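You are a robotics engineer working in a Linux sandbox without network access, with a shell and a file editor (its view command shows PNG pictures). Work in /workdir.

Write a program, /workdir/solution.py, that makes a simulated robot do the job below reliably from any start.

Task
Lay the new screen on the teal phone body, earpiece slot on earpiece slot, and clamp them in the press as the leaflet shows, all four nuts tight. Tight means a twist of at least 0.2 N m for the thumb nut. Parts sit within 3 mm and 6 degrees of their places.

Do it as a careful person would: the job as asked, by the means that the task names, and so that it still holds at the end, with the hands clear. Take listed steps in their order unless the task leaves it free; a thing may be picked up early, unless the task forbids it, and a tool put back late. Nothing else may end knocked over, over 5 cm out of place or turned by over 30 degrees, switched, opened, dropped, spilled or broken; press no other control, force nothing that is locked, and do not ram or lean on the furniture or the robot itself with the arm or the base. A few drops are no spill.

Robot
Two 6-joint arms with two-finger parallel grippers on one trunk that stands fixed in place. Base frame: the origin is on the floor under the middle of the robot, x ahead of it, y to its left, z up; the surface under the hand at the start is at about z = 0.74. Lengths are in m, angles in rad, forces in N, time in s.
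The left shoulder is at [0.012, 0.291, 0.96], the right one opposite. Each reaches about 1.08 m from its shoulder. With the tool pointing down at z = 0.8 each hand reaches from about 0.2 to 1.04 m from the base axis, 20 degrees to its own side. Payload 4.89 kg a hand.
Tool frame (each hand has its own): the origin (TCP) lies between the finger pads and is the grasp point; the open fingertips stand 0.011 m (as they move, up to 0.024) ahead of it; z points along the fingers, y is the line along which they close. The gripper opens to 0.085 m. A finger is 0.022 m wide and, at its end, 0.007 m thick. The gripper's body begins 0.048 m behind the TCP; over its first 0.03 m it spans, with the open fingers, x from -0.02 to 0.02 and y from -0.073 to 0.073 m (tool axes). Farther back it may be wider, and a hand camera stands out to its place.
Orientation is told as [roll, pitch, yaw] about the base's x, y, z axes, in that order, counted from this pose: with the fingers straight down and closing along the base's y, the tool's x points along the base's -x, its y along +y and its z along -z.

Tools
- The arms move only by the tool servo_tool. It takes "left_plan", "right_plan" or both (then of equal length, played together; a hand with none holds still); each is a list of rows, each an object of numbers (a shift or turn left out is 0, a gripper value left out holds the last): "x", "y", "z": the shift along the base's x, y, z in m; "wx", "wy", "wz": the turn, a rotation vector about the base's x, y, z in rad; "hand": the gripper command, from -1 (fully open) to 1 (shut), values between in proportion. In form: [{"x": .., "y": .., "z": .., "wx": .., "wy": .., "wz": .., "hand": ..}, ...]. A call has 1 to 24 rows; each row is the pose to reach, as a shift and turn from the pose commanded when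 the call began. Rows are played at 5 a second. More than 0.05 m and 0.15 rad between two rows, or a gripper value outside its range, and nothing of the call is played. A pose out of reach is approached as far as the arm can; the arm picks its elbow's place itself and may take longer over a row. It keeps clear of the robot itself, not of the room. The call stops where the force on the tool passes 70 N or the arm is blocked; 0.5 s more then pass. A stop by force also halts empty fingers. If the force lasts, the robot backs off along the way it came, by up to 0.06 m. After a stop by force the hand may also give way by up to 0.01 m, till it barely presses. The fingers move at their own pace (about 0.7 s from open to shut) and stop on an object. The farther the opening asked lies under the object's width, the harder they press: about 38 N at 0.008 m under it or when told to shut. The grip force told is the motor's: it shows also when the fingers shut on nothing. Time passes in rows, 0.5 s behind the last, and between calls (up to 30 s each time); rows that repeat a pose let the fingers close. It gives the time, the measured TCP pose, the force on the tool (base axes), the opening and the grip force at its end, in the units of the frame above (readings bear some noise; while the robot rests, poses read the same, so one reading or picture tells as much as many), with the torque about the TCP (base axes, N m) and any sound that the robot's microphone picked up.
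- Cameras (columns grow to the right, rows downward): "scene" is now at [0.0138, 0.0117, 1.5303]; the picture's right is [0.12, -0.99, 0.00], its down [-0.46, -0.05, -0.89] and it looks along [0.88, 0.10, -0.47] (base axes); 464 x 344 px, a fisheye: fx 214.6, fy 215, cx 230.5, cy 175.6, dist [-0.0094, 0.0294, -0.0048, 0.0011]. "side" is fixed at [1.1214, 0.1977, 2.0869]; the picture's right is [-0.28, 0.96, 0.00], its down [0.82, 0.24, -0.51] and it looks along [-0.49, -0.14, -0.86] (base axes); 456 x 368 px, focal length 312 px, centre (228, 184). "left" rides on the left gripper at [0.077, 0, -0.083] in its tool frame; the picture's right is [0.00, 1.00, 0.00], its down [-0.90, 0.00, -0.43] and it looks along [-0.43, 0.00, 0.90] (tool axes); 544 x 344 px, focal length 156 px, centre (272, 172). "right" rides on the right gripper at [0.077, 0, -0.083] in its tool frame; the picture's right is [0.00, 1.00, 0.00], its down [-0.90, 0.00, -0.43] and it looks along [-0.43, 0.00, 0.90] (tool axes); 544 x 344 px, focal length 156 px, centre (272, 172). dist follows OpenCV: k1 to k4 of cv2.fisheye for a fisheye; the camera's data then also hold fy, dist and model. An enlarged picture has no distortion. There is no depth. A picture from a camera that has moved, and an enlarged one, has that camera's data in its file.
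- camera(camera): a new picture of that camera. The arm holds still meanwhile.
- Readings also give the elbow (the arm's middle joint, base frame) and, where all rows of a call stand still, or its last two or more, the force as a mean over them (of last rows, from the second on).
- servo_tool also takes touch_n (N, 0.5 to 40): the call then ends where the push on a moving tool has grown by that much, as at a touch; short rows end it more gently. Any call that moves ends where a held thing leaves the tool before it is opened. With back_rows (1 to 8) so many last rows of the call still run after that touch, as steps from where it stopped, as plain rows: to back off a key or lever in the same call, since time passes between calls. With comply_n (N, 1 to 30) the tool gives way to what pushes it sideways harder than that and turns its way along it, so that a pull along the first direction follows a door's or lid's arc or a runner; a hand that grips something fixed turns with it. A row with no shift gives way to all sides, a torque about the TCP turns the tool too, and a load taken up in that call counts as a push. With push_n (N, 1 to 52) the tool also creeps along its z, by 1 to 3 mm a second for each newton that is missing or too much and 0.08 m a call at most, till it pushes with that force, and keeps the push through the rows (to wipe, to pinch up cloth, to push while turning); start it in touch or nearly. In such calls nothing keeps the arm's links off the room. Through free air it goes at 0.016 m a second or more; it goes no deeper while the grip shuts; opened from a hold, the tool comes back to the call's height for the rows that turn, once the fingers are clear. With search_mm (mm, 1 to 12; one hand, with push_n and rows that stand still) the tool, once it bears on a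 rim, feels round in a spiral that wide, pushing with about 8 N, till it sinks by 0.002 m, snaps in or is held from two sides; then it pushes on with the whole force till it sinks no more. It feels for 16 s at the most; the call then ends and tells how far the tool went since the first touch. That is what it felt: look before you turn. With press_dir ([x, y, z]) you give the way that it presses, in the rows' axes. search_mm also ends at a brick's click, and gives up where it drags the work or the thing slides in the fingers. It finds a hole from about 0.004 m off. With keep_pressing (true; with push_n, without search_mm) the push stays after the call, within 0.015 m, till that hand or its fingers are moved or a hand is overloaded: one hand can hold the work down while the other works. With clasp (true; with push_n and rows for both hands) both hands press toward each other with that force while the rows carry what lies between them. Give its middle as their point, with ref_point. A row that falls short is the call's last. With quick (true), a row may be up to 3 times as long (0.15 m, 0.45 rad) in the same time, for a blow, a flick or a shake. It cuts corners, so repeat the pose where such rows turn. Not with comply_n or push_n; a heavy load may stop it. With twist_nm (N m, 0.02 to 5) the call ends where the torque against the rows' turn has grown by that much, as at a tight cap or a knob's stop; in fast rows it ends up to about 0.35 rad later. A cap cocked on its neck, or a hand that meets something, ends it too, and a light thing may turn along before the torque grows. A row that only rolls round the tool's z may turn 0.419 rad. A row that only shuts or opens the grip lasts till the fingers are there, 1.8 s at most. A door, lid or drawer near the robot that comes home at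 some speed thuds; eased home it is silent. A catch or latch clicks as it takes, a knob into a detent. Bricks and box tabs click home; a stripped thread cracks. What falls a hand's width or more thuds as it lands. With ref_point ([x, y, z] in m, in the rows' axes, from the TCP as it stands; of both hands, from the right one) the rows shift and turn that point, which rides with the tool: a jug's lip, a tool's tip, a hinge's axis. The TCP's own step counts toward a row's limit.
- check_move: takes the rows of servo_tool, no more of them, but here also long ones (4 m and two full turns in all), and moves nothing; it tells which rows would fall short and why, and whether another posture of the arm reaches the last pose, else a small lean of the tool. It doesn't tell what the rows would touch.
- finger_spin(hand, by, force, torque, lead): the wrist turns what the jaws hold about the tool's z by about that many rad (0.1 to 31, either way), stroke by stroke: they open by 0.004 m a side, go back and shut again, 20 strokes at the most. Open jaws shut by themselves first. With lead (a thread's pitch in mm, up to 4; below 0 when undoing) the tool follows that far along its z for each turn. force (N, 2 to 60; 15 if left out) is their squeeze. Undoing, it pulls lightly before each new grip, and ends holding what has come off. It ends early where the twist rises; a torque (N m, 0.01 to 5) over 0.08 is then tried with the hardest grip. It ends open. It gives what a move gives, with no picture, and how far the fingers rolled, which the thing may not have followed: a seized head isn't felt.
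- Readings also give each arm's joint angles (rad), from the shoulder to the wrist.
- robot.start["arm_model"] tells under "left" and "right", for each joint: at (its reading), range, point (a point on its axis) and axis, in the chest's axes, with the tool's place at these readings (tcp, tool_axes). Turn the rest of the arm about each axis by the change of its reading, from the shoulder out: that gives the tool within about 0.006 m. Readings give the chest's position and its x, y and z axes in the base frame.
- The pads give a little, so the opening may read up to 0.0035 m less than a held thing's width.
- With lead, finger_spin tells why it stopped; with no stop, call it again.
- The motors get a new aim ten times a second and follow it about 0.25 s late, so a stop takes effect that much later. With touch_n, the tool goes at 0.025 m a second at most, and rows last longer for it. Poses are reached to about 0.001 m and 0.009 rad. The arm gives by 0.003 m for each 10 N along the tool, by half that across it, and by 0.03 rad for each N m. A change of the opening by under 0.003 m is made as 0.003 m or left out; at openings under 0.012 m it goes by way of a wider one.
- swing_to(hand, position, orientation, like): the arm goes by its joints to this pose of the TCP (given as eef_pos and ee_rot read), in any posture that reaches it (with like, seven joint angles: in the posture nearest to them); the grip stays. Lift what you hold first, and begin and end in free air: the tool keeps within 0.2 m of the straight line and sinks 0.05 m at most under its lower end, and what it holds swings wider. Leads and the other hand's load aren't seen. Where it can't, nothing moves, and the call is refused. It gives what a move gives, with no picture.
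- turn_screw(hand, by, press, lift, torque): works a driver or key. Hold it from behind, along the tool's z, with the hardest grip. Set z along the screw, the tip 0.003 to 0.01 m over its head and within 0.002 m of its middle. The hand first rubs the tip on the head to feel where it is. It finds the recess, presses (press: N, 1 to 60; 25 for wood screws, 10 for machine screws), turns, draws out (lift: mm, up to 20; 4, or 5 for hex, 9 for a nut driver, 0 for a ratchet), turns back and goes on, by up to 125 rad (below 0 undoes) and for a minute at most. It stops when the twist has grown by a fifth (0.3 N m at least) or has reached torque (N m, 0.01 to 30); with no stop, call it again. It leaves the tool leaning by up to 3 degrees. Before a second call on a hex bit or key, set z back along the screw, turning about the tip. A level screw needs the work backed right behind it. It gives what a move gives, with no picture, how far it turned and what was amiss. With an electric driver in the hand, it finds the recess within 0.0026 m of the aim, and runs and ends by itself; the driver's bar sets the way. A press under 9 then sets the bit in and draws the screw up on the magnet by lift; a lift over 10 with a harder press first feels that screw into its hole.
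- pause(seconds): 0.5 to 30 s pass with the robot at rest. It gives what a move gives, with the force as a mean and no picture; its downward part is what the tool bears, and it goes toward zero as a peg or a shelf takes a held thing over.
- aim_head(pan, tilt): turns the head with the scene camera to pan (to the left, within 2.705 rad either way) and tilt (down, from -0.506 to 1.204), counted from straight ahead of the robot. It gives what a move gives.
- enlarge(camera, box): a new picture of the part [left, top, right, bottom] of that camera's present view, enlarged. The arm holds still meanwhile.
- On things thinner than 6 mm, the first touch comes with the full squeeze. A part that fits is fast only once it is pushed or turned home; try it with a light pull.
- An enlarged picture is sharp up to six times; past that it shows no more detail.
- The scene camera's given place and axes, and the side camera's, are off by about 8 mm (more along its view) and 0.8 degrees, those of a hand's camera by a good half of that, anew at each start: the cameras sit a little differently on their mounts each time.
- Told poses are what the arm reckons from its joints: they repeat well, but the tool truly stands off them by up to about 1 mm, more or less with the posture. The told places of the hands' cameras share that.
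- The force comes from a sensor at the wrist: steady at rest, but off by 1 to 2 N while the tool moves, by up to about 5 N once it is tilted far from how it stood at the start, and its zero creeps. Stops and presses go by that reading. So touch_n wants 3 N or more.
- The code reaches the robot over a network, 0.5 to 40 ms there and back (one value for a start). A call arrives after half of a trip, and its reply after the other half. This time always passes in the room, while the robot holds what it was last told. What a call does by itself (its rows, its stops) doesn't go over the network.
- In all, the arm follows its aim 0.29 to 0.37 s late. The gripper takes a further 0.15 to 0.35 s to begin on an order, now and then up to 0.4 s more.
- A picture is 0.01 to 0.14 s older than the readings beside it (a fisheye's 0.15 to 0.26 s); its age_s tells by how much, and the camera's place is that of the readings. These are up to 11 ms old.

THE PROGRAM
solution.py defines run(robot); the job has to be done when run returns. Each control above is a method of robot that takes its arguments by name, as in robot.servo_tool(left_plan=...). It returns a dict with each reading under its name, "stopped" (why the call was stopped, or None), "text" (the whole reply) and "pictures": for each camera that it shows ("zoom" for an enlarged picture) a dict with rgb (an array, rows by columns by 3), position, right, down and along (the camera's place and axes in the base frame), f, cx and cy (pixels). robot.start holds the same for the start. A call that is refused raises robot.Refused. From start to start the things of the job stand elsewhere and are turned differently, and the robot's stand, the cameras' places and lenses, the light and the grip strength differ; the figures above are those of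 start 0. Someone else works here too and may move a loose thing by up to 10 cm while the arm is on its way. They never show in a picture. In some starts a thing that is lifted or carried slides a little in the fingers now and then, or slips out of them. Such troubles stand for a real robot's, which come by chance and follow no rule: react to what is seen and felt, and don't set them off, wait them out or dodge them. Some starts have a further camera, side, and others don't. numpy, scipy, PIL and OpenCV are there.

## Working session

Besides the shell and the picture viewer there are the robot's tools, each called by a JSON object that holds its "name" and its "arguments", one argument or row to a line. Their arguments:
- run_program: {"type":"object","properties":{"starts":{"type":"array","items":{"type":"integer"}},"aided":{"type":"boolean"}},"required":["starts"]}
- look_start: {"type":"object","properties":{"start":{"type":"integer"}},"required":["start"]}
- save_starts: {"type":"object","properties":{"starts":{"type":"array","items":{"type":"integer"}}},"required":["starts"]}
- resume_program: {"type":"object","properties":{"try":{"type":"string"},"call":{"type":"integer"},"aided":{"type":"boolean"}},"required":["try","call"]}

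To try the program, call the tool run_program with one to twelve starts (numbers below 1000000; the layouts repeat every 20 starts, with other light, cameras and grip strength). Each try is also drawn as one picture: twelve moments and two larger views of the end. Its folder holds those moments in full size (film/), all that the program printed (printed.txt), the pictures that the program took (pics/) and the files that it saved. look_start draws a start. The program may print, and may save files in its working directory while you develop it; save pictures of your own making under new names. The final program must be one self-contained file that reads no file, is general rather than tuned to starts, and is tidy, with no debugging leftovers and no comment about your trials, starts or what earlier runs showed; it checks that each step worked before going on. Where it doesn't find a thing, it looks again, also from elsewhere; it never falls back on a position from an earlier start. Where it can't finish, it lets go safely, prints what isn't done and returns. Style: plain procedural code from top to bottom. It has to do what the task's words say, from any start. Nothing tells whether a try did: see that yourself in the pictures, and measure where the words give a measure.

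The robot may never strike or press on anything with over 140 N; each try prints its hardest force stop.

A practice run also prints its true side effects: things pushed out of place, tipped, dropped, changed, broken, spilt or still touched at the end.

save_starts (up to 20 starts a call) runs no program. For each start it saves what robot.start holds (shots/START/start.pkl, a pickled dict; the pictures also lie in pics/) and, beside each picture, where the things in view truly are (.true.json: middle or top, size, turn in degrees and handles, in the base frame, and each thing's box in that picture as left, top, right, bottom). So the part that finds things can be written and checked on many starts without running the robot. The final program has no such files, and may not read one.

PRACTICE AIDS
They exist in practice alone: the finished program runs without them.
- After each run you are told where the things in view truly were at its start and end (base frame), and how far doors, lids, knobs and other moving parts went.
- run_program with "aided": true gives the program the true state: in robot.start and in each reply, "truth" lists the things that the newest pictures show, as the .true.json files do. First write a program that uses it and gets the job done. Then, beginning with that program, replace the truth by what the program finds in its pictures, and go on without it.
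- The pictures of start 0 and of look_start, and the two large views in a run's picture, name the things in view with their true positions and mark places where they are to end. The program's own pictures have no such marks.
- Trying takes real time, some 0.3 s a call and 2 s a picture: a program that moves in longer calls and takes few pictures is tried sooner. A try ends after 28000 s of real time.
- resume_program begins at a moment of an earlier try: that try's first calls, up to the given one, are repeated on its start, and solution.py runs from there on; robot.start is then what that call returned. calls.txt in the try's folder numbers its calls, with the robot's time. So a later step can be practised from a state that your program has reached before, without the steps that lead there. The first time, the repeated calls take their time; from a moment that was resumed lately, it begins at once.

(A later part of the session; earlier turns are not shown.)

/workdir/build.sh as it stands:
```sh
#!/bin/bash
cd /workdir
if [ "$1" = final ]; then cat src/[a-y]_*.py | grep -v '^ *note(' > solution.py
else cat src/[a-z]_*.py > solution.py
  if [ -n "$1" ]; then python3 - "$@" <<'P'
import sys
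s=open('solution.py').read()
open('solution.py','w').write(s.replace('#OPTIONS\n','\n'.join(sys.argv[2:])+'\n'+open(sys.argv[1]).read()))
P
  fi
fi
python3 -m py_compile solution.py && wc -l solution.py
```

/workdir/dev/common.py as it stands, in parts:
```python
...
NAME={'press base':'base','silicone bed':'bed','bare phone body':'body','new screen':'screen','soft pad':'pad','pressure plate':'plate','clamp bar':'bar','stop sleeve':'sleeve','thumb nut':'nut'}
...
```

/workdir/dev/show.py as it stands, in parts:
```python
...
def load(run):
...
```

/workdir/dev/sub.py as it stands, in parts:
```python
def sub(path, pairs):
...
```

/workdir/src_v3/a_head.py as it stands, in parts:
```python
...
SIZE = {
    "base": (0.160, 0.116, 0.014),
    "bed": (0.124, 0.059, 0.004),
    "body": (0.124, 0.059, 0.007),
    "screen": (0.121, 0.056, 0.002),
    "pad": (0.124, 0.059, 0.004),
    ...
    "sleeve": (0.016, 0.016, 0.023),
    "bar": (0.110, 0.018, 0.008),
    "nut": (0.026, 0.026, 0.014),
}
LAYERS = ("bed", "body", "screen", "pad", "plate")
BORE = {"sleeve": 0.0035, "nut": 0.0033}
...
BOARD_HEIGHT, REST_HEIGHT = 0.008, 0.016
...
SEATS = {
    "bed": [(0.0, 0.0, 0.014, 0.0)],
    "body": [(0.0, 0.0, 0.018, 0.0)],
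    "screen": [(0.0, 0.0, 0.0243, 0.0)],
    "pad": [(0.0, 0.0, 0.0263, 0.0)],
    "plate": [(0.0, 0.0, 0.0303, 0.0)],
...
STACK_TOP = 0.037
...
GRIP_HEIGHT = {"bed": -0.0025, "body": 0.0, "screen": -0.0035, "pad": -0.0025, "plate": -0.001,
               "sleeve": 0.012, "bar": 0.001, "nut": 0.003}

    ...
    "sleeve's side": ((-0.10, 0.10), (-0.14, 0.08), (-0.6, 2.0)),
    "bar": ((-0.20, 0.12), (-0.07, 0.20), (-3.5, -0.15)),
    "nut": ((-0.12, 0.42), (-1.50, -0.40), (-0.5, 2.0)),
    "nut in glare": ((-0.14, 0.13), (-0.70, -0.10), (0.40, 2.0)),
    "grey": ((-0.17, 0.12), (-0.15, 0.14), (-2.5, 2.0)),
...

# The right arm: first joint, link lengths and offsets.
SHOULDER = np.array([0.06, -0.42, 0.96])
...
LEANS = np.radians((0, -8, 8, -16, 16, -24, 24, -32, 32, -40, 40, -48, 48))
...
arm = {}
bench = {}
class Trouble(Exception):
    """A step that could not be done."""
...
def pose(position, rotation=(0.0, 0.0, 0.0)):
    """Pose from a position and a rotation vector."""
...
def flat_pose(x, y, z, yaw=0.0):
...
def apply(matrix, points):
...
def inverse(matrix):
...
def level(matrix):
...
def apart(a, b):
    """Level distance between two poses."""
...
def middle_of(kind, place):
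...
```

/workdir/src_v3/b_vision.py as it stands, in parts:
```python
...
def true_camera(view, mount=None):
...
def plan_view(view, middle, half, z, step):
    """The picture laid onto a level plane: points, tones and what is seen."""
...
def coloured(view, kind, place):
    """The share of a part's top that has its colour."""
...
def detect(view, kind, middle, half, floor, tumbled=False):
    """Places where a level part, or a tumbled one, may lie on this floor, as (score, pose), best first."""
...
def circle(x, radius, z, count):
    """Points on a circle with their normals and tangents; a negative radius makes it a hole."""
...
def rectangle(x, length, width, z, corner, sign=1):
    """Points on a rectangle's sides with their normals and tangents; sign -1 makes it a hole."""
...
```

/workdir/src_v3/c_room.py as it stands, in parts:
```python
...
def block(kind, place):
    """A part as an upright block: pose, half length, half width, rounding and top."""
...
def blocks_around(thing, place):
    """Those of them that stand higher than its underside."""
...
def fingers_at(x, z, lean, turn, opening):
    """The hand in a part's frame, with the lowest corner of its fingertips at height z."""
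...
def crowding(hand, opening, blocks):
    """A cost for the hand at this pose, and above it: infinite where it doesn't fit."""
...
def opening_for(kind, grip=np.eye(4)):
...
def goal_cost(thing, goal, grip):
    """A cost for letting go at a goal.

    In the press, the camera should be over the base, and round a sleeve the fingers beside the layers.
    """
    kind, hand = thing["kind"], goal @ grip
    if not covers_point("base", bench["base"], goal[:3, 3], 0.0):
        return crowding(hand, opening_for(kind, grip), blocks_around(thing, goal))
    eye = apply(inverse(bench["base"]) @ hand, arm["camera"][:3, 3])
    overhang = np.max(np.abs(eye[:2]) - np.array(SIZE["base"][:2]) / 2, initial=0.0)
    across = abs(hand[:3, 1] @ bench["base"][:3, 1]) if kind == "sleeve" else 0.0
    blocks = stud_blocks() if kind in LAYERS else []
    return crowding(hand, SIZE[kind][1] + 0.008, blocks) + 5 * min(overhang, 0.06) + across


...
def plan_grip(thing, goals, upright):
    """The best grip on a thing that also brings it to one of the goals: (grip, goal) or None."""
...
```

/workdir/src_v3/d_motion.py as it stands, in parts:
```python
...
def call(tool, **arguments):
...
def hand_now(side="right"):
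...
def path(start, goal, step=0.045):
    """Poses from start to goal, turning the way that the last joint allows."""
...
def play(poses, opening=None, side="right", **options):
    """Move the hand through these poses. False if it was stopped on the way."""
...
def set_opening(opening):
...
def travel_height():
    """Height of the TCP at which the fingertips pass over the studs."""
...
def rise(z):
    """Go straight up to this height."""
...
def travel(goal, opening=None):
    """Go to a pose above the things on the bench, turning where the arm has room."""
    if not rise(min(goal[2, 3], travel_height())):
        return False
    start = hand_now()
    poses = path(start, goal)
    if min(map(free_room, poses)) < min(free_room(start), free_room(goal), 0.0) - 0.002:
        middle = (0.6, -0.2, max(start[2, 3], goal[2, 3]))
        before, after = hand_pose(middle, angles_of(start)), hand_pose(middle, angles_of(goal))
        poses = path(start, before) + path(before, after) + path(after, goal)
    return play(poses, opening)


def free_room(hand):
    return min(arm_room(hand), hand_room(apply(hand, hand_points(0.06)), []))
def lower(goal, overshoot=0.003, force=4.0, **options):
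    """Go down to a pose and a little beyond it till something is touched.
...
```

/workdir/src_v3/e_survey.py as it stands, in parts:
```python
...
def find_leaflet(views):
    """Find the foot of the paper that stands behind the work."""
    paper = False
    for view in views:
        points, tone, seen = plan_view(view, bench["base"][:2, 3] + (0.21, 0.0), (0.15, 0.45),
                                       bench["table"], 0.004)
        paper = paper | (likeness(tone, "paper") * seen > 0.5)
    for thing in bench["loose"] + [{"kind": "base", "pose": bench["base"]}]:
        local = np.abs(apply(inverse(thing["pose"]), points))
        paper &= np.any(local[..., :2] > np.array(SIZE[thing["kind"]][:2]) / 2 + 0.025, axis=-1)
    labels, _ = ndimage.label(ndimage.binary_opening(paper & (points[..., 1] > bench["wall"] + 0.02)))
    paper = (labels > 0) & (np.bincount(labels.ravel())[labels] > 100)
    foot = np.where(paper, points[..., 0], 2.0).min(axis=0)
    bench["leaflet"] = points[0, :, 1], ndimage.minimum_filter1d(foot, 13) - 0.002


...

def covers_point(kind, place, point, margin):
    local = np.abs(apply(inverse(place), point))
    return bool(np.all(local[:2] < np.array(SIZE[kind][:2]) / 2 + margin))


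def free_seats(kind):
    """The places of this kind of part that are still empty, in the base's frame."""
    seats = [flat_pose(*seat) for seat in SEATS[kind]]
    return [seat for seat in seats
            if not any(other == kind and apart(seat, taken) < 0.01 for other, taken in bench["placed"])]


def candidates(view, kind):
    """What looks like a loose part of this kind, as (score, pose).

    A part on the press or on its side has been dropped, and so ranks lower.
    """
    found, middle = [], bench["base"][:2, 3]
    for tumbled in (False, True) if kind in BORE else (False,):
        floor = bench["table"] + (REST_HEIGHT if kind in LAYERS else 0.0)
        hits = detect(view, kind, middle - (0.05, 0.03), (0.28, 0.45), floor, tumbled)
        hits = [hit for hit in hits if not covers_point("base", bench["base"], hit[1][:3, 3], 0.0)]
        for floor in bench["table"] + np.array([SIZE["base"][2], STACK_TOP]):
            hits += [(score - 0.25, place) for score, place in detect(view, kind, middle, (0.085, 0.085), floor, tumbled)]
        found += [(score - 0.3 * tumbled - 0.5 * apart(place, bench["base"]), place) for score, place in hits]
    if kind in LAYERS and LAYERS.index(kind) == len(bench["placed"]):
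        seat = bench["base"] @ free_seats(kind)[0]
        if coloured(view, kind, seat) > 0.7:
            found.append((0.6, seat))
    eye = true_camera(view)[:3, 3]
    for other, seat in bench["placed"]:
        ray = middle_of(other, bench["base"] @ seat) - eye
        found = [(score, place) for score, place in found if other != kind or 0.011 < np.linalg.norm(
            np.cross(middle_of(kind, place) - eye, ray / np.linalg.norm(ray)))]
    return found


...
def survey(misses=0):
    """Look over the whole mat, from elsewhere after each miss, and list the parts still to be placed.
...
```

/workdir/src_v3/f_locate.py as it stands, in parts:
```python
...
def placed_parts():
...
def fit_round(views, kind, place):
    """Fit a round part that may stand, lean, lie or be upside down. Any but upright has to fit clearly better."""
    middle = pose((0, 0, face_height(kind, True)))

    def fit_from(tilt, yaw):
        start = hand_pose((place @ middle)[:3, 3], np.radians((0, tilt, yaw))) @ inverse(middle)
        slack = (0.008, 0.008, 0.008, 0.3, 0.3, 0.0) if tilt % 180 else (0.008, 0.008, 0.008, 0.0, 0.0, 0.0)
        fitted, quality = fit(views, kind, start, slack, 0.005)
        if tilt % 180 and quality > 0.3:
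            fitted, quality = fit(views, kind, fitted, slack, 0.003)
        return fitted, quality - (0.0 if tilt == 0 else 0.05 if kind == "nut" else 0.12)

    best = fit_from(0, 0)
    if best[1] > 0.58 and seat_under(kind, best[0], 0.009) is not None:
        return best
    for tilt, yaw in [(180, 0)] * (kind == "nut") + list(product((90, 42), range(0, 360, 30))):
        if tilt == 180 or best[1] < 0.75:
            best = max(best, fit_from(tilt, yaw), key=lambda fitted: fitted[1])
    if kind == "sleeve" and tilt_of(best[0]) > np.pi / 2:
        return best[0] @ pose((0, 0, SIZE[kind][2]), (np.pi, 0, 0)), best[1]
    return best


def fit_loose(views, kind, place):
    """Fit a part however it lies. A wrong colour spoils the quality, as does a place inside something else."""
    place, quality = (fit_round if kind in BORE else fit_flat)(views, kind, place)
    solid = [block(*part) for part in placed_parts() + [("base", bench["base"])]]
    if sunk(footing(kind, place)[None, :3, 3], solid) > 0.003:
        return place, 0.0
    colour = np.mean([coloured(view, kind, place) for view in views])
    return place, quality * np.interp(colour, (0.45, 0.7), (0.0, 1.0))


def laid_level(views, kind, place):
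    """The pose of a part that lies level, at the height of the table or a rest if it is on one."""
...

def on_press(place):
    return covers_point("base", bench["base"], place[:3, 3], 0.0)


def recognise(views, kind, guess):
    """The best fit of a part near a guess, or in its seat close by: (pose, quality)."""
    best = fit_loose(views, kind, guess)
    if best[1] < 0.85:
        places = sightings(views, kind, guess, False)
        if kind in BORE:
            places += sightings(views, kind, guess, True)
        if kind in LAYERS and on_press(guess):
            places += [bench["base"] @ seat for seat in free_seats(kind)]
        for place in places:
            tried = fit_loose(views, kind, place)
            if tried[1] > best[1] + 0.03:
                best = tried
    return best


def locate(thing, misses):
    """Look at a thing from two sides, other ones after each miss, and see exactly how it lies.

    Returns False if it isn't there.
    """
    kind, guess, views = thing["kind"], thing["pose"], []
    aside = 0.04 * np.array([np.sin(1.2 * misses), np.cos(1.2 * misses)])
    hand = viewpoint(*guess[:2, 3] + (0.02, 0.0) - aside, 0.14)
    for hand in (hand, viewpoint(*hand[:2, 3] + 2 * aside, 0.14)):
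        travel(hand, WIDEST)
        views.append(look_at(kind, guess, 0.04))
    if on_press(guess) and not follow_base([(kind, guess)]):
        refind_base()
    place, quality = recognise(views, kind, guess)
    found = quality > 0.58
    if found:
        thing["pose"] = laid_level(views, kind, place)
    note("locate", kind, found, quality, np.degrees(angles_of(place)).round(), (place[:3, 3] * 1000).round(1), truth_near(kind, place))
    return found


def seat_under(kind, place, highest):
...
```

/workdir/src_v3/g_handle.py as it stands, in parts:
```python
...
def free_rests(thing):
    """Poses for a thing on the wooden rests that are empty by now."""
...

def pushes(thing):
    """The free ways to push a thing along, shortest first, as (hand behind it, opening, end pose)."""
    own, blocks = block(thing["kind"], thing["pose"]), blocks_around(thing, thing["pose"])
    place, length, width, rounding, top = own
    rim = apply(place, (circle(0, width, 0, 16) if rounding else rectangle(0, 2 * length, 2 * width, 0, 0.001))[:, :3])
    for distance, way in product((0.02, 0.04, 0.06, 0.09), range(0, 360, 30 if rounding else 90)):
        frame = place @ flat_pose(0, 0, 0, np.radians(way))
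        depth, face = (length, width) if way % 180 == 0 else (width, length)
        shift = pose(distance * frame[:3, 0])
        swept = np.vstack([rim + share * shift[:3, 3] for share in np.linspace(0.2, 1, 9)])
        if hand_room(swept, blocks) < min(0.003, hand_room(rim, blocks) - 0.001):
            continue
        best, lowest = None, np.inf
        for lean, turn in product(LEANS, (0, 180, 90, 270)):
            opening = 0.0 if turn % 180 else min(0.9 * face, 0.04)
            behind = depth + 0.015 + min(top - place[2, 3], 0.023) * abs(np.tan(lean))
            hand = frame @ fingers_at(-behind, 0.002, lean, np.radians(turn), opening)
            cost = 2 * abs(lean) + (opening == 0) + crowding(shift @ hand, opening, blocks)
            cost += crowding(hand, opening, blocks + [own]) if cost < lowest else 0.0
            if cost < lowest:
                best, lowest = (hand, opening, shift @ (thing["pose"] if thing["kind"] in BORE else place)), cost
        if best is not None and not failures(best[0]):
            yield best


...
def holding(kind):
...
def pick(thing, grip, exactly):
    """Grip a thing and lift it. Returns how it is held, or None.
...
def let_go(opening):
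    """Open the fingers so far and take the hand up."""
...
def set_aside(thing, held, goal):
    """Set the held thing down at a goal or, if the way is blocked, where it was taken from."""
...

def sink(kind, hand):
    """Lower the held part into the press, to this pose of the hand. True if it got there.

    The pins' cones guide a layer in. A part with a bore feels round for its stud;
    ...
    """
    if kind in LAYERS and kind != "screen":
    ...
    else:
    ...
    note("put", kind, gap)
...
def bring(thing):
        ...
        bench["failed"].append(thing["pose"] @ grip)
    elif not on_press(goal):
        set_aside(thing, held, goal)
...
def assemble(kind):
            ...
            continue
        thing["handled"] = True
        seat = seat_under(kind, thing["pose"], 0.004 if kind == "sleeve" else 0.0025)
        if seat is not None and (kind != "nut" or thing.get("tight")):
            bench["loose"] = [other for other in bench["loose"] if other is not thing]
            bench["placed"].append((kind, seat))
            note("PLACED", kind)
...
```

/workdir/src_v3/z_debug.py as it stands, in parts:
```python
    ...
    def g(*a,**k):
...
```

View /workdir/m1.png

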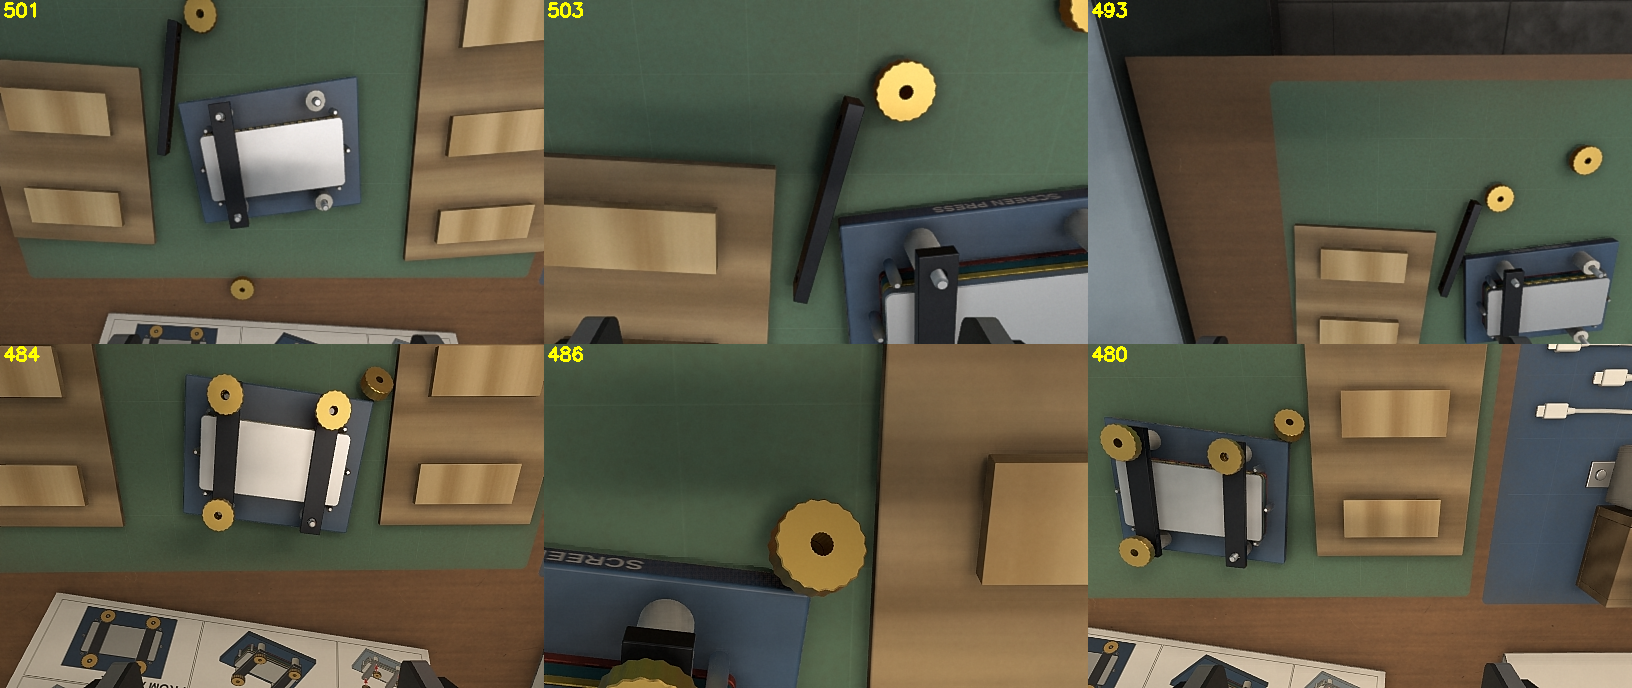

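```bash
cd /workdir && cat dev/sub.py dev/common.py && cat > dev/t_surv.py <<'E'
# collect survey candidates with truth from aided runs -> /tmp/surv.pkl
from show import *
import re
def note(*a): pass
out=[]
for r in sorted(x for p in sys.argv[1].split(',') for x in glob.glob(f'/workdir/runs/{p}*')):
    if not glob.glob(r+'/dbg.pkl'): continue
    V,F=load(r.split('/')[-1]); placed=list(bench['placed']); log=open(r+'/log.txt').read()
    pn=[(int(m),k) for m,k in re.findall(r'\[(\d+) t\d+\] PLACED (\w+)',log)]
    sn=[int(m) for m in re.findall(r'\[(\d+) t\d+\] survey',log)]; last=None; rep=0
    for n in sn[1:]:
        ns=sorted(k for k in V if k<=n)[-5:]; views=[V[k] for k in ns]
        done=[k for m,k in pn if m<n]
        if done.count('plate')==2: done.remove('plate')
        pl=[]; pool=list(placed)
        for k in done:
            i=next((i for i,x in enumerate(pool) if x[0]==k),None)
            if i is not None: pl.append(pool.pop(i))
        bench['placed']=pl
        kind=next((k for k in SEATS if free_seats(k)),None)
        rep=rep+1 if last==len(done) else 0; last=len(done)
        if kind is None or rep>2: continue
        b=[g for g in F if g['kind']=='base' and g['n']<=n and g['q']>0.6]
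        bench['base']=level(b[-1]['pose']); bench['base'][2,3]=bench['table']
        T={}
        for v in views:
            for t in v['truth'] or []:
                if NAME.get(t['name'])==kind and not any(o==kind and np.linalg.norm(middle_of(o,s)[:2]-t['centre'][:2])<0.006 and t['centre'][2]<middle_of(o,s)[2]+0.008 for o,s in placed_parts()):
                    T[tuple(np.round(t['centre'],2))]=(np.array(t['centre']),t['tilt'])
        out.append(dict(run=r[-11:],n=n,kind=kind,truth=list(T.values()),hits=[candidates(v,kind) for v in views],bench=dict(bench),need=len(free_seats(kind)),eyes=[true_camera(v)[:3,3] for v in views]))
    del V,F
pickle.dump(out,open(sys.argv[2],'wb')); print(len(out))
E
```

```text
def sub(path, pairs):
    s=open(path).read()
    for a,b in pairs:
        if isinstance(a,tuple):
            i=s.index(a[0]); j=s.index(a[1],i) if a[1] else len(s); s=s[:i]+b+s[j:]
        else:
            assert s.count(a)==1,(path,a,s.count(a))
            s=s.replace(a,b)
    open(path,'w').write(s)
import pickle, json, glob, time, sys
from PIL import Image
exec(''.join(open(f).read() for f in sorted(glob.glob('/workdir/src/[a-y]_*.py'))))
np.set_printoptions(precision=4,suppress=True,linewidth=170)
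bench.update(table=0.74,mount=np.zeros(6),white=np.zeros(3))
CAMERA=np.array([[0,0.9027,0.4303,-0.077],[1,0,0,0],[0,0.4303,-0.9027,0.083],[0,0,0,1]]); arm['camera']=CAMERA
NAME={'press base':'base','silicone bed':'bed','bare phone body':'body','new screen':'screen','soft pad':'pad','pressure plate':'plate','clamp bar':'bar','stop sleeve':'sleeve','thumb nut':'nut'}
def tpose(t): return flat_pose(*t['centre'][:2],t['foot_top_z'][0],np.radians(t['yaw']+(90 if t['name']=='clamp bar' else 0)))
def mv(pic,opening=0.085): return make_view(pic,told_camera(pic)@inverse(CAMERA),opening)
def loadpic(f):
    c={k:np.array(v) for k,v in json.load(open(f+'.json')).items()}; c['rgb']=np.array(Image.open(f+'.png').convert('RGB')); return c
def draw(view,kind,place,im=None,up=1,col=(255,0,255)):
    if im is None: im=cv2.resize(view['rgb'].astype(np.uint8),None,fx=up,fy=up,interpolation=cv2.INTER_CUBIC)
    P=outline(kind,place,true_camera(view)[:3,3])[0]
    for u in (project(view,apply(place,P))+0.5)*up-0.5:
        if abs(u).max()<5000: cv2.circle(im,(int(u[0]*8),int(u[1]*8)),6,col,-1,cv2.LINE_AA,3)
    return im
def grid(ims,cols,path='/workdir/m1.png',scale=1):
    ims=[np.asarray(i).astype(np.uint8) for i in ims]
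    h=max(i.shape[0] for i in ims); w=max(i.shape[1] for i in ims)
    M=np.zeros((h*((len(ims)+cols-1)//cols),w*cols,3),np.uint8)
    for k,i in enumerate(ims): M[(k//cols)*h:(k//cols)*h+i.shape[0],(k%cols)*w:(k%cols)*w+i.shape[1]]=i
    if scale!=1: M=cv2.resize(M,None,fx=scale,fy=scale,interpolation=cv2.INTER_AREA)
    Image.fromarray(M).save(path)
```

```bash
cd /workdir/dev && grep -l "" /dev/null; cat > t_plate.py <<'E'
from show import *
import re
def note(*a): pass
def rough_map(view):
    floor = bench["table"] + STACK_TOP
    points, tone, seen = plan_view(view, bench["base"][:2, 3], (0.07, 0.07), floor, 0.001)
    local = np.abs(apply(inverse(bench["base"]), points))
    inner=np.all(local[..., :2] < np.array(SIZE["plate"][:2]) / 2 - 0.005, axis=-1)
    g=ndimage.gaussian_gradient_magnitude(tone[..., 2], 1.0)
    return points,g,seen&inner,inner
for r in sorted(x for p in sys.argv[1].split(',') for x in glob.glob(f'/workdir/runs/{p}*')):
    if not glob.glob(r+'/dbg.pkl'): continue
    V,F=load(r.split('/')[-1]); log=open(r+'/log.txt').read()
    pn=[(int(m),k) for m,k in re.findall(r'\[(\d+) t\d+\] PLACED (\w+)',log)]
    pl=[m for m,k in pn if k=='plate']
    if not pl: continue
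    sn=[int(m) for m in re.findall(r'\[(\d+) t\d+\] survey',log) if pl[0]<int(m)<(pl[1] if len(pl)>1 else 9999)]
    for n in sn[:4]:
        b=[g for g in F if g['kind']=='base' and g['n']<=n and g['q']>0.6]
        bench['base']=level(b[-1]['pose']); bench['base'][2,3]=bench['table']; s=''; on=None
        views=[V[k] for k in sorted(k for k in V if k<=n)[-5:]]
        for v in views:
            for t in v['truth'] or []:
                if NAME.get(t['name'])=='sleeve' and t['centre'][2]>0.778: on=np.array(t['centre'])
        for v in views:
            P,g,m,inner=rough_map(v); s+=f" | {m.sum()/inner.sum():.1f} {(m&(g>0.015)).sum()} {(m&(g>0.03)).sum()}"
            if on is not None and (m&(g>0.03)).sum()>10:
                sp=np.median(P[m&(g>0.03)],axis=0); e=true_camera(v)[:3,3]; sp+=(e-sp)*0.01/(e[2]-sp[2]); s+=f" e{np.linalg.norm(sp[:2]-on[:2])*1000:.0f}"
        print(r[-11:],n,'ON' if on is not None else '--',s)
    del V,F
E
python3 t_plate.py 023,024,025,026_start209
```

```text
024_start82 180 --  | 0.9 2 0 | 0.8 0 0 | 1.0 21 0 | 0.8 0 0 | 1.0 8 0
024_start82 252 --  | 0.8 10 0 | 0.8 0 0 | 1.0 8 0 | 0.8 4 0 | 1.0 2 0
024_start82 340 --  | 0.9 138 103 | 0.8 78 56 | 1.0 123 69 | 0.8 145 111 | 1.0 106 68
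024_start83 284 --  | 0.6 0 0 | 1.0 0 0 | 1.0 0 0 | 0.5 90 71 | 1.0 35 0
024_start83 398 --  | 0.6 767 638 | 1.0 587 512 | 1.0 1033 754 | 0.5 980 809 | 1.0 766 538
024_start83 477 --  | 0.6 750 616 | 1.0 1234 1069 | 1.0 1933 1311 | 0.5 1128 903 | 1.0 1336 1046
024_start83 528 --  | 0.5 875 656 | 1.0 1297 1125 | 1.0 1923 1321 | 0.5 1053 879 | 1.0 1329 1049
024_start86 262 --  | 0.9 1 0 | 0.8 0 0 | 1.0 0 0 | 0.9 0 0 | 1.0 0 0
024_start86 331 --  | 0.9 758 545 | 0.8 790 676 | 1.0 1113 681 | 0.9 901 622 | 1.0 794 548
024_start86 386 --  | 0.9 804 597 | 0.8 759 678 | 1.0 1077 684 | 0.9 855 622 | 1.0 797 538
024_start86 501 --  | 0.8 1811 1347 | 0.8 1160 986 | 1.0 1849 1265 | 0.8 1763 1213 | 1.0 1366 1016
024_start89 183 --  | 0.8 0 0 | 0.8 0 0 | 1.0 15 0 | 0.8 79 13 | 1.0 17 0
024_start89 257 --  | 0.8 0 0 | 0.8 0 0 | 1.0 10 0 | 0.8 21 0 | 1.0 31 0
024_start89 295 --  | 0.8 1 0 | 0.8 0 0 | 1.0 52 18 | 0.8 87 37 | 1.0 34 0
024_start89 309 --  | 0.2 129 108 | 1.0 0 0 | 1.0 20 5 | 0.2 119 95 | 1.0 864 0
024_start92 213 ON  | 0.9 440 308 e7 | 0.8 723 521 e3 | 1.0 744 470 e2 | 0.9 263 130 e13 | 1.0 417 264 e2
024_start92 323 ON  | 0.9 418 313 e7 | 0.8 745 547 e5 | 1.0 729 462 e1 | 0.9 298 160 e13 | 1.0 406 266 e1
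024_start92 337 ON  | 0.2 21 11 e19 | 1.0 716 545 e3 | 1.0 770 466 e2 | 0.2 23 21 e58 | 1.0 1521 384 e0
024_start92 356 ON  | 1.0 616 435 e4 | 1.0 658 491 e3 | 0.7 635 350 e7 | 1.0 633 397 e3 | 1.0 701 391 e3
024_start97 182 ON  | 0.9 773 536 e9 | 0.8 791 526 e10 | 1.0 981 526 e6 | 0.8 732 365 e8 | 1.0 575 249 e2
024_start97 231 ON  | 0.8 748 511 e9 | 0.8 783 528 e9 | 1.0 957 511 e5 | 0.8 673 365 e9 | 1.0 558 249 e3
024_start97 269 ON  | 0.9 767 520 e9 | 0.8 788 512 e10 | 1.0 997 554 e5 | 0.8 709 388 e9 | 1.0 613 262 e1
024_start97 283 ON  | 0.2 536 351 e12 | 1.0 719 468 e10 | 1.0 909 542 e5 | 0.2 136 61 e69 | 1.0 1631 367 e6
25_start100 196 --  | 0.8 0 0 | 0.8 0 0 | 1.0 0 0 | 0.9 0 0 | 1.0 1084 1
25_start100 307 --  | 0.9 0 0 | 0.8 0 0 | 1.0 0 0 | 0.9 0 0 | 1.0 1089 0
25_start100 371 --  | 0.9 0 0 | 0.8 0 0 | 1.0 0 0 | 0.9 0 0 | 1.0 1035 0
25_start104 287 ON  | 0.8 346 201 e4 | 1.0 242 160 e12 | 1.0 326 218 e6 | 0.8 432 353 e9 | 1.0 1146 187 e7
25_start104 302 ON  | 0.2 95 87 e61 | 1.0 333 236 e7 | 1.0 381 274 e7 | 0.2 101 78 e4 | 1.0 838 229 e6
25_start104 316 ON  | 0.8 335 195 e5 | 0.9 79 14 e18 | 1.0 283 175 e6 | 1.0 404 343 e7 | 1.0 540 158 e8
25_start104 330 ON  | 1.0 344 237 e4 | 1.0 251 190 e9 | 1.0 347 260 e7 | 1.0 406 324 e9 | 1.0 653 223 e6
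25_start114 209 ON  | 0.7 22 20 e28 | 0.8 586 410 e10 | 1.0 608 332 e9 | 0.7 3 3 | 1.0 424 211 e7
25_start114 269 ON  | 0.7 18 16 e31 | 0.8 586 422 e11 | 1.0 613 341 e9 | 0.7 6 4 | 1.0 433 224 e7
25_start114 283 ON  | 0.2 99 89 e44 | 1.0 574 419 e9 | 1.0 636 310 e10 | 0.1 109 99 e79 | 1.0 1045 260 e6
25_start114 297 ON  | 0.9 477 343 e13 | 0.6 648 479 e11 | 1.0 551 223 e7 | 1.0 607 296 e11 | 1.0 434 271 e8
26_start209 179 --  | 0.8 12 0 | 0.8 0 0 | 1.0 0 0 | 0.8 3 1 | 1.0 0 0
26_start209 214 --  | 0.7 16 3 | 0.8 0 0 | 1.0 0 0 | 0.8 53 32 | 1.0 0 0
26_start209 228 --  | 0.2 82 77 | 1.0 0 0 | 1.0 4 0 | 0.1 103 93 | 1.0 288 0
26_start209 260 --  | 0.8 29 2 | 0.8 0 0 | 1.0 0 0 | 0.7 20 13 | 1.0 0 0
```

```bash
cd /workdir && cat > /tmp/ed1.py <<'E'
import sys; sys.path.insert(0,'dev')
from sub import sub
sub('src/a_head.py',[
('''    "bar": (0.110, 0.018, 0.008),
''','''    "bar": (0.110, 0.018, 0.008),
    "bar on edge": (0.110, 0.008, 0.018),
'''),
('''"sleeve": 0.012, "bar": 0.001, "nut": 0.003}''','''"sleeve": 0.012, "bar": 0.001, "bar on edge": 0.011, "nut": 0.003}'''),
('''    "bar": ((-0.20, 0.12), (-0.07, 0.20), (-3.5, -0.15)),
''','''    "bar": ((-0.20, 0.12), (-0.07, 0.20), (-3.5, -0.15)),
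    "bar on edge": ((-0.20, 0.12), (-0.07, 0.20), (-3.5, -0.15)),
'''),
])
sub('src/d_motion.py',[
('''    """Go to a pose above the things on the bench, turning where the arm has room."""
''','''    """Go to a pose above the things on the bench, turning where the arm has room.

    The hand comes fully to rest there, as a picture is a little older than the pose told with it.
    """
'''),
('''    return play(poses, opening)


def free_room''','''    return play(poses + [goal] * 3, opening)


def free_room'''),
])
sub('src/e_survey.py',[
(('def candidates(view, kind):','    eye = true_camera(view)[:3, 3]\n    for other, seat'),'''def next_step():
    return next(kind for kind in SEATS if free_seats(kind))


def on_plate(view):
    """Where something breaks the plate's smooth top, as a list of (score, pose)."""
    floor, eye = bench["table"] + STACK_TOP, true_camera(view)[:3, 3]
    points, tone, seen = plan_view(view, bench["base"][:2, 3], (0.07, 0.07), floor, 0.001)
    rough = seen & covers_point("plate", bench["base"], points, -0.005)
    rough &= ndimage.gaussian_gradient_magnitude(tone[..., 2], 1.0) > 0.03
    if rough.sum() < 130:
        return []
    spot = np.median(points[rough, :2], axis=0)
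    aslant = eye[:2] - spot
    return [(0.8 - np.linalg.norm(aslant), flat_pose(*spot + aslant * 0.01 / (eye[2] - floor), floor))]


def candidates(view, kind):
    """What looks like a loose part of this kind, as (score, pose).

    A part on the press or on its side has been dropped, and so ranks lower.
    A sleeve on the plate hardly differs from it in colour.
    """
    found, middle = [], bench["base"][:2, 3]
    for tumbled in (False, True) if kind in BORE else (False,):
        floor = bench["table"] + (REST_HEIGHT if kind in LAYERS else 0.0)
        hits = detect(view, kind, middle - (0.05, 0.03), (0.28, 0.45), floor, tumbled)
        hits = [hit for hit in hits if not on_press(hit[1]) and hit[1][0, 3] < np.interp(hit[1][1, 3], *bench["leaflet"])]
        for floor in bench["table"] + np.array([SIZE["base"][2], STACK_TOP]):
            hits += [(score - 0.25, place) for score, place in detect(view, kind, middle, (0.085, 0.085), floor, tumbled)]
        found += [(score - 0.3 * tumbled - 0.5 * apart(place, bench["base"]), place) for score, place in hits]
    if kind == next_step():
        seats = [bench["base"] @ seat for seat in free_seats(kind)]
        found += [(0.7, seat) for seat in seats if coloured(view, kind, seat) > 0.7]
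        found += on_plate(view) if kind == "sleeve" else []
'''),
(('def covers_point(','def free_seats'),'''def covers_point(kind, place, point, margin):
    local = np.abs(apply(inverse(place), point))
    return np.all(local[..., :2] < np.array(SIZE[kind][:2]) / 2 + margin, axis=-1)


def on_press(place):
    return covers_point("base", bench["base"], place[:3, 3], 0.0)


'''),
('''        local = np.abs(apply(inverse(thing["pose"]), points))
        paper &= np.any(local[..., :2] > np.array(SIZE[thing["kind"]][:2]) / 2 + 0.025, axis=-1)
''','''        paper &= ~covers_point(thing["kind"], thing["pose"], points, 0.025)
'''),
])
sub('src/c_room.py',[
('''    if not covers_point("base", bench["base"], goal[:3, 3], 0.0):''','''    if not on_press(goal):'''),
])
sub('src/f_locate.py',[
('''def on_press(place):
    return covers_point("base", bench["base"], place[:3, 3], 0.0)


''',''),
('solid) > 0.003:','solid) > 0.004:'),
('''            places += [bench["base"] @ seat for seat in free_seats(kind)]
''','''            places += [bench["base"] @ seat for seat in free_seats(kind)]
        if kind == "sleeve" and best[1] < FOUND and covers_point("plate", bench["base"], guess[:3, 3], 0.005):
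            places += [pose(shift) @ guess for shift in product((-0.006, 0.0, 0.006), (-0.006, 0.0, 0.006), (0.0,))]
'''),
('''    if best[1] > 0.58 and seat_under''','''    if best[1] > FOUND and seat_under'''),
('''    place, quality = recognise(views, kind, guess)
    found = quality > 0.58
    if found:
        thing["pose"] = laid_level(views, kind, place)
''','''    place, quality = recognise(views, kind, guess)
    if kind == "bar" and quality < FOUND:
        kind = "bar on edge"
        place, quality = recognise(views, kind, guess)
    found = quality > FOUND
    if found:
        thing.update(kind=kind, pose=laid_level(views, kind, place))
'''),
])
sub('src/a_head.py',[
('''# The right arm: first joint''','''# The share of its outline that has to be seen for a part to count as found.
FOUND = 0.58

# The right arm: first joint'''),
])
sub('src/g_handle.py',[
(('def pushes(thing):','        shift = pose(distance'),'''def pushes(thing):
    """The free ways to push a thing along, shortest first, as (hand behind it, opening, end pose)."""
    own, blocks = block(thing["kind"], thing["pose"]), blocks_around(thing, thing["pose"])
    place, length, width, rounding, top = own
    rim = apply(place, (circle(0, width, 0, 16) if rounding else rectangle(0, 2 * length, 2 * width, 0, 0.001))[:, :3])
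    heights = [0.002] + [z for z in (0.010, 0.016) if thing["kind"] in BORE and z < top - place[2, 3] - 0.003]
    for distance, way in product((0.02, 0.04, 0.06, 0.09), range(0, 360, 30 if thing["kind"] in BORE else 90)):
        frame = place @ flat_pose(0, 0, 0, np.radians(way))
        depth, face, _ = apply(inverse(frame), rim).max(axis=0)
'''),
('''        for lean, turn in product(LEANS, (0, 180, 90, 270)):''','''        for z, lean, turn in product(heights, LEANS, (0, 180, 90, 270)):'''),
('''fingers_at(-behind, 0.002, lean, np.radians(turn), opening)
            cost = 2 * abs(lean) + (opening == 0) + crowding(shift @ hand, opening, blocks)
''','''fingers_at(-behind, z, lean, np.radians(turn), opening)
            cost = 300 * z + 2 * abs(lean) + (opening == 0)
            cost += crowding(shift @ hand, opening, blocks) if cost < lowest else 0.0
'''),
('''def sink(kind, hand):''','''def tip_over(thing):
    """Take a bar that stands on its edge to an empty rest, and tip it over there with one finger."""
    plan = plan_grip(thing, [rest @ pose((0, -0.009, 0)) for rest in free_rests(thing)], False)
    held = plan and pick(thing, plan[0], False)
    if held:
        set_aside(thing, held, plan[1])
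        set_opening(0.06)
        play(path(hand_now(), pose(0.038 * thing["pose"][:3, 1]) @ hand_now(), 0.005), touch_n=6)
        thing["pose"] = thing["pose"] @ pose((0, 0.013, 0))
    let_go(opening_for(thing["kind"]))
    thing["kind"] = "bar"


def sink(kind, hand):'''),
('''        thing["handled"] = True
        seat =''','''        thing["handled"] = True
        if thing["kind"] == "bar on edge":
            tip_over(thing)
            continue
        seat ='''),
])
E
python3 /tmp/ed1.py && ./build.sh && cd dev && python3 t_surv.py 021,022,023,024,025 /tmp/surv.pkl
```

```text
1715 solution.py
111
```

```bash
cd /workdir && python3 - <<'E'
import sys; sys.path.insert(0,'dev')
from sub import sub
sub('src/g_handle.py',[('''        set_aside(thing, held, plan[1])
        set_opening(0.06)
''','''        set_aside(thing, held, plan[1])
    if holding(thing["kind"]):
        set_opening(0.06)
''')])
E
cd dev && cat > t_rank.py <<'E'
from common import *
S=pickle.load(open('/tmp/surv.pkl','rb'))
def rank(s,mode):
    bench.update(s['bench']); kind=s['kind']; H=[]
    for i,hits in enumerate(s['hits']):
        for sc,p in hits:
            if mode:
                sup=sum(any(apart(p,q)<mode[1] for _,q in h) for j,h in enumerate(s['hits']) if j!=i)
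                sc=sc+mode[0]*min(sup,mode[2])
            H.append((sc,p))
    L=[]
    for sc,p in sorted(H,key=lambda h:-h[0]):
        if not any(covers_point(kind,q,p[:3,3],0.008) for q in L): L.append(p)
    out=[]
    for c,tilt in s['truth']:
        r=next((i for i,p in enumerate(L) if np.linalg.norm(p[:2,3]-c[:2])<0.025),99)
        # decoys ahead of it
        out.append(99 if r==99 else sum(all(np.linalg.norm(p[:2,3]-c2[:2])>0.025 for c2,_ in s['truth']) for p in L[:r]))
    return out
for mode in (None,(0.1,0.012,1),(0.2,0.012,1),(0.1,0.012,2),(0.15,0.012,2),(0.1,0.008,2),(0.07,0.012,4)):
    R=[(s,rank(s,mode)) for s in S]; a=np.array([x for s,r in R for x in r])
    print(mode,len(a),'first',(a==0).sum(),'1-2',((a>0)&(a<3)).sum(),'3+',((a>2)&(a<99)).sum(),'never',(a==99).sum())
    if mode in (None,(0.15,0.012,2)):
        print('   ',[(s['run'][-3:],s['n'],s['kind'][:3],x,t[1],round(t[0][2]*1000)) for s,r in R for x,t in zip(r,s['truth']) if x>0])
E
python3 t_rank.py
```

```text
None 167 first 153 1-2 11 3+ 3 never 0
    [('t82', 340, 'bar', 2, 90, 749), ('t86', 587, 'nut', 2, 90, 768), ('t86', 587, 'nut', 1, 0, 747), ('t86', 644, 'nut', 1, 90, 768), ('t89', 309, 'sle', 1, 90, 747), ('t92', 337, 'sle', 1, 0, 788), ('t97', 231, 'sle', 7, 90, 761), ('t97', 269, 'sle', 8, 90, 761), ('t97', 283, 'sle', 1, 90, 784), ('t97', 283, 'sle', 8, 90, 761), ('t97', 297, 'sle', 2, 90, 761), ('100', 501, 'bar', 2, 90, 749), ('100', 515, 'bar', 1, 90, 749), ('114', 283, 'sle', 1, 90, 783)]
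(0.1, 0.012, 1) 167 first 155 1-2 9 3+ 3 never 0
(0.2, 0.012, 1) 167 first 155 1-2 6 3+ 6 never 0
(0.1, 0.012, 2) 167 first 159 1-2 8 3+ 0 never 0
(0.15, 0.012, 2) 167 first 158 1-2 6 3+ 3 never 0
    [('t86', 501, 'nut', 6, 0, 747), ('t86', 551, 'nut', 3, 0, 747), ('t86', 587, 'nut', 2, 0, 747), ('t86', 634, 'nut', 3, 90, 768), ('t86', 644, 'nut', 1, 90, 768), ('t97', 283, 'sle', 1, 90, 784), ('t97', 283, 'sle', 1, 90, 761), ('100', 501, 'bar', 1, 90, 749), ('114', 283, 'sle', 1, 90, 783)]
(0.1, 0.008, 2) 167 first 158 1-2 8 3+ 1 never 0
(0.07, 0.012, 4) 167 first 159 1-2 8 3+ 0 never 0
```

```bash
cd /workdir && cat > dev/mkresume.py <<'E'
# mkresume.py RUN:CALL ... -> dev/opt_resume.py with the bench state at these moments
import pickle,sys,re,glob,base64
exec(open('/workdir/dev/common.py').read())
S={}
for a in sys.argv[1:]:
    run,n=a.split(':'); n=int(n); r=glob.glob(f'/workdir/runs/{run}')[0]
    d=pickle.load(open(r+'/dbg.pkl','rb')); b=d['bench']; log=open(r+'/log.txt').read()
    done=[k for m,k in re.findall(r'\[(\d+) t\d+\] PLACED (\w+)',log) if int(m)<n]
    if done.count('plate')==2: done.remove('plate')
    pool=list(b['placed']); pl=[]
    for k in done:
        i=next((i for i,x in enumerate(pool) if x[0]==k),None)
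        if i is not None: pl.append(pool.pop(i))
    base=level([g for g in d['fits'] if g['kind']=='base' and g['n']<=n and g['q']>0.6][-1]['pose']); base[2,3]=b['table']
    line=open(r+'/calls.txt').read().split('\n')[n-1]; print(run,line,done)
    S[float(line.split()[1])]=dict(b,placed=pl,base=base,loose=[],failed=[],mistaken=[])
    del d
open('/workdir/dev/opt_resume.py','w').write(f'''import base64 as _b64
_S=_pk.loads(_b64.b64decode({base64.b64encode(pickle.dumps(S))!r}))
def get_ready():
    bench.update(_S[min(_S,key=lambda t:abs(t-arm['reply']['t']))]); set_opening(0.04); rise(travel_height()); survey()
def check_plate(): pass
if FAKE:
    def screw_down():
        call('finger_spin',hand='right',by=2.6,torque=0.08,lead=1.0); return True
    SEATS['nut']=[(x,y,0.049,0.0) for x,y,_,_ in SEATS['nut']]
_assemble=assemble; _first=[]
def assemble(kind):
    if free_seats(kind) and not _first: _first.append(kind); _assemble(kind)
_locate=locate
def locate(thing,misses):
    if misses>6: raise Trouble('test limit')
    return _locate(thing,misses)
''')
E
python3 dev/mkresume.py 025_start100:485 025_start108:468 025_start104:271 025_start114:193 && ./build.sh dev/opt_resume.py "FAKE=True"
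```

```text
025_start100 485 719.3 s camera ['bed', 'body', 'screen', 'pad', 'sleeve', 'sleeve', 'sleeve', 'sleeve', 'plate', 'bar']
025_start108 468 695.7 s camera ['bed', 'body', 'screen', 'pad', 'sleeve', 'sleeve', 'sleeve', 'sleeve', 'plate', 'bar', 'bar', 'nut', 'nut', 'nut']
025_start104 271 367.2 s camera ['bed', 'body', 'screen', 'pad', 'plate', 'sleeve', 'sleeve', 'sleeve']
025_start114 193 282.9 s camera ['bed', 'body', 'screen', 'pad', 'plate', 'sleeve']
1732 solution.py
```

{"name": "resume_program", "arguments": {
  "try": "025_start114",
  "call": 193,
  "aided": true
}}

```text
start 114: the program ran to its end; ended at 423 s after 94 calls; force stops 0; side effects: none; picture: runs/028_start114/film.png
truly, at the start (base frame, m): press base middle [0.768, -0.286, 0.766], turned -86.0 degrees; silicone bed middle [0.61, -0.081, 0.758], turned -86.0 degrees; bare phone body middle [0.7, -0.075, 0.76], turned -86.0 degrees; new screen middle [0.79, -0.069, 0.757], turned -86.0 degrees; soft pad middle [0.716, -0.518, 0.758], turned -98.0 degrees; pressure plate middle [0.805, -0.531, 0.759], turned -98.0 degrees; clamp bar middle [0.574, -0.443, 0.744], turned -4.0 degrees; clamp bar middle [0.637, -0.457, 0.744], turned -4.0 degrees; stop sleeve middle [0.614, -0.373, 0.751], turned 73.0 degrees; stop sleeve middle [0.859, -0.38, 0.751], turned 10.0 degrees; stop sleeve middle [0.568, -0.241, 0.751], turned 147.0 degrees; thumb nut middle [0.645, -0.218, 0.747], turned 139.0 degrees; thumb nut middle [0.62, -0.576, 0.747], turned 74.0 degrees; thumb nut middle [0.53, -0.115, 0.747], turned -157.0 degrees; thumb nut middle [0.555, -0.59, 0.747], turned 6.0 degrees; slim plug middle [0.558, 0.058, 0.743], turned 90.0 degrees
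truly, at the end (base frame, m): press base middle [0.768, -0.286, 0.766], turned -86.0 degrees; silicone bed middle [0.768, -0.285, 0.756], turned 94.0 degrees; bare phone body middle [0.768, -0.286, 0.762], turned -86.0 degrees; new screen middle [0.768, -0.286, 0.765], turned -86.0 degrees; soft pad middle [0.768, -0.286, 0.768], turned -86.0 degrees; pressure plate middle [0.768, -0.286, 0.773], turned 94.0 degrees; clamp bar middle [0.574, -0.443, 0.744], turned -4.0 degrees; clamp bar middle [0.637, -0.457, 0.744], turned -4.0 degrees; stop sleeve middle [0.814, -0.323, 0.765], turned -65.0 degrees; stop sleeve middle [0.722, -0.248, 0.765], turned 80.0 degrees; stop sleeve middle [0.808, -0.243, 0.765], turned -136.0 degrees; stop sleeve middle [0.726, -0.328, 0.765], turned 159.0 degrees; thumb nut middle [0.645, -0.218, 0.747], turned 139.0 degrees; thumb nut middle [0.62, -0.576, 0.747], turned 74.0 degrees; thumb nut middle [0.53, -0.115, 0.747], turned -157.0 degrees; thumb nut middle [0.555, -0.59, 0.747], turned 6.0 degrees
Done: the screen is clamped and all four nuts are tight.
```

{"name": "resume_program", "arguments": {
  "try": "025_start104",
  "call": 271,
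  "aided": true
}}

```text
start 104: the program ran to its end; ended at 437 s after 36 calls; force stops 0; side effects: none; picture: runs/029_start104/film.png
truly, at the start (base frame, m): press base middle [0.89, -0.294, 0.766], turned -101.0 degrees; silicone bed middle [0.762, -0.054, 0.758], turned -100.0 degrees; bare phone body middle [0.85, -0.07, 0.76], turned -100.0 degrees; new screen middle [0.939, -0.086, 0.757], turned -100.0 degrees; soft pad middle [0.835, -0.486, 0.758], turned -118.0 degrees; pressure plate middle [0.914, -0.529, 0.759], turned -118.0 degrees; clamp bar middle [0.68, -0.467, 0.744], turned -6.0 degrees; clamp bar middle [0.637, -0.455, 0.744], turned 2.0 degrees; stop sleeve middle [0.728, -0.392, 0.751], turned 14.0 degrees; stop sleeve middle [0.749, -0.309, 0.751], turned -90.0 degrees; stop sleeve middle [0.692, -0.21, 0.751], turned -150.0 degrees; stop sleeve middle [0.731, -0.431, 0.751], turned -13.0 degrees; thumb nut middle [0.769, -0.254, 0.747], turned 76.0 degrees; thumb nut middle [0.665, -0.106, 0.747], turned 55.0 degrees; thumb nut middle [0.672, -0.287, 0.747], turned 80.0 degrees; thumb nut middle [0.682, -0.6, 0.747], turned -64.0 degrees
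truly, at the end (base frame, m): press base middle [0.89, -0.294, 0.766], turned -101.0 degrees; silicone bed middle [0.89, -0.294, 0.756], turned -101.0 degrees; bare phone body middle [0.89, -0.294, 0.762], turned -101.0 degrees; new screen middle [0.89, -0.294, 0.765], turned -101.0 degrees; soft pad middle [0.89, -0.294, 0.768], turned -101.0 degrees; pressure plate middle [0.89, -0.293, 0.773], turned -102.0 degrees; clamp bar middle [0.68, -0.467, 0.744], turned -6.0 degrees; clamp bar middle [0.637, -0.455, 0.744], turned 2.0 degrees; stop sleeve middle [0.855, -0.246, 0.765], turned 15.0 degrees; stop sleeve middle [0.925, -0.342, 0.765], turned -100.0 degrees; stop sleeve middle [0.941, -0.263, 0.765], turned 166.0 degrees; stop sleeve middle [0.838, -0.324, 0.765], turned -42.0 degrees; thumb nut middle [0.769, -0.254, 0.747], turned 76.0 degrees; thumb nut middle [0.665, -0.106, 0.747], turned 55.0 degrees; thumb nut middle [0.672, -0.287, 0.747], turned 80.0 degrees; thumb nut middle [0.682, -0.6, 0.747], turned -64.0 degrees
Done: the screen is clamped and all four nuts are tight.
```

{"name": "resume_program", "arguments": {
  "try": "025_start100",
  "call": 485,
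  "aided": true
}}

```text
start 100: the program ran to its end; ended at 970 s after 132 calls; force stops 0; side effects: none; picture: runs/030_start100/film.png
truly, at the start (base frame, m): press base middle [0.85, -0.183, 0.766], turned -82.0 degrees; silicone bed middle [0.74, 0.017, 0.758], turned -86.0 degrees; bare phone body middle [0.83, 0.024, 0.76], turned -86.0 degrees; new screen middle [0.92, 0.031, 0.757], turned -86.0 degrees; soft pad middle [0.81, -0.379, 0.758], turned -93.0 degrees; pressure plate middle [0.9, -0.385, 0.759], turned -93.0 degrees; clamp bar middle [0.656, -0.36, 0.744], turned 170.0 degrees; clamp bar middle [0.717, -0.416, 0.744], turned 7.0 degrees; stop sleeve middle [0.713, -0.121, 0.751], turned -172.0 degrees; stop sleeve middle [0.656, -0.13, 0.751], turned -125.0 degrees; stop sleeve middle [0.679, -0.252, 0.751], turned 78.0 degrees; thumb nut middle [0.653, -0.032, 0.747], turned -108.0 degrees; thumb nut middle [0.998, -0.219, 0.747], turned 161.0 degrees; thumb nut middle [0.699, -0.168, 0.747], turned -17.0 degrees; thumb nut middle [0.736, -0.244, 0.747], turned -5.0 degrees; slim plug middle [0.658, 0.159, 0.743], turned 90.0 degrees
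truly, at the end (base frame, m): press base middle [0.85, -0.183, 0.766], turned -82.0 degrees; silicone bed middle [0.851, -0.183, 0.756], turned 98.0 degrees; bare phone body middle [0.85, -0.183, 0.762], turned -83.0 degrees; new screen middle [0.85, -0.182, 0.765], turned -83.0 degrees; soft pad middle [0.85, -0.183, 0.768], turned -83.0 degrees; pressure plate middle [0.851, -0.184, 0.773], turned -83.0 degrees; clamp bar middle [0.856, -0.223, 0.781], turned -83.0 degrees; clamp bar middle [0.846, -0.144, 0.781], turned 97.0 degrees; stop sleeve middle [0.899, -0.217, 0.765], turned -149.0 degrees; stop sleeve middle [0.812, -0.229, 0.765], turned -62.0 degrees; stop sleeve middle [0.801, -0.15, 0.765], turned 78.0 degrees; stop sleeve middle [0.889, -0.137, 0.765], turned -116.0 degrees; thumb nut middle [0.653, -0.032, 0.747], turned -108.0 degrees; thumb nut middle [0.998, -0.219, 0.747], turned 161.0 degrees; thumb nut middle [0.699, -0.168, 0.747], turned -17.0 degrees; thumb nut middle [0.745, -0.241, 0.747], turned 5.0 degrees
Done: the screen is clamped and all four nuts are tight.
```

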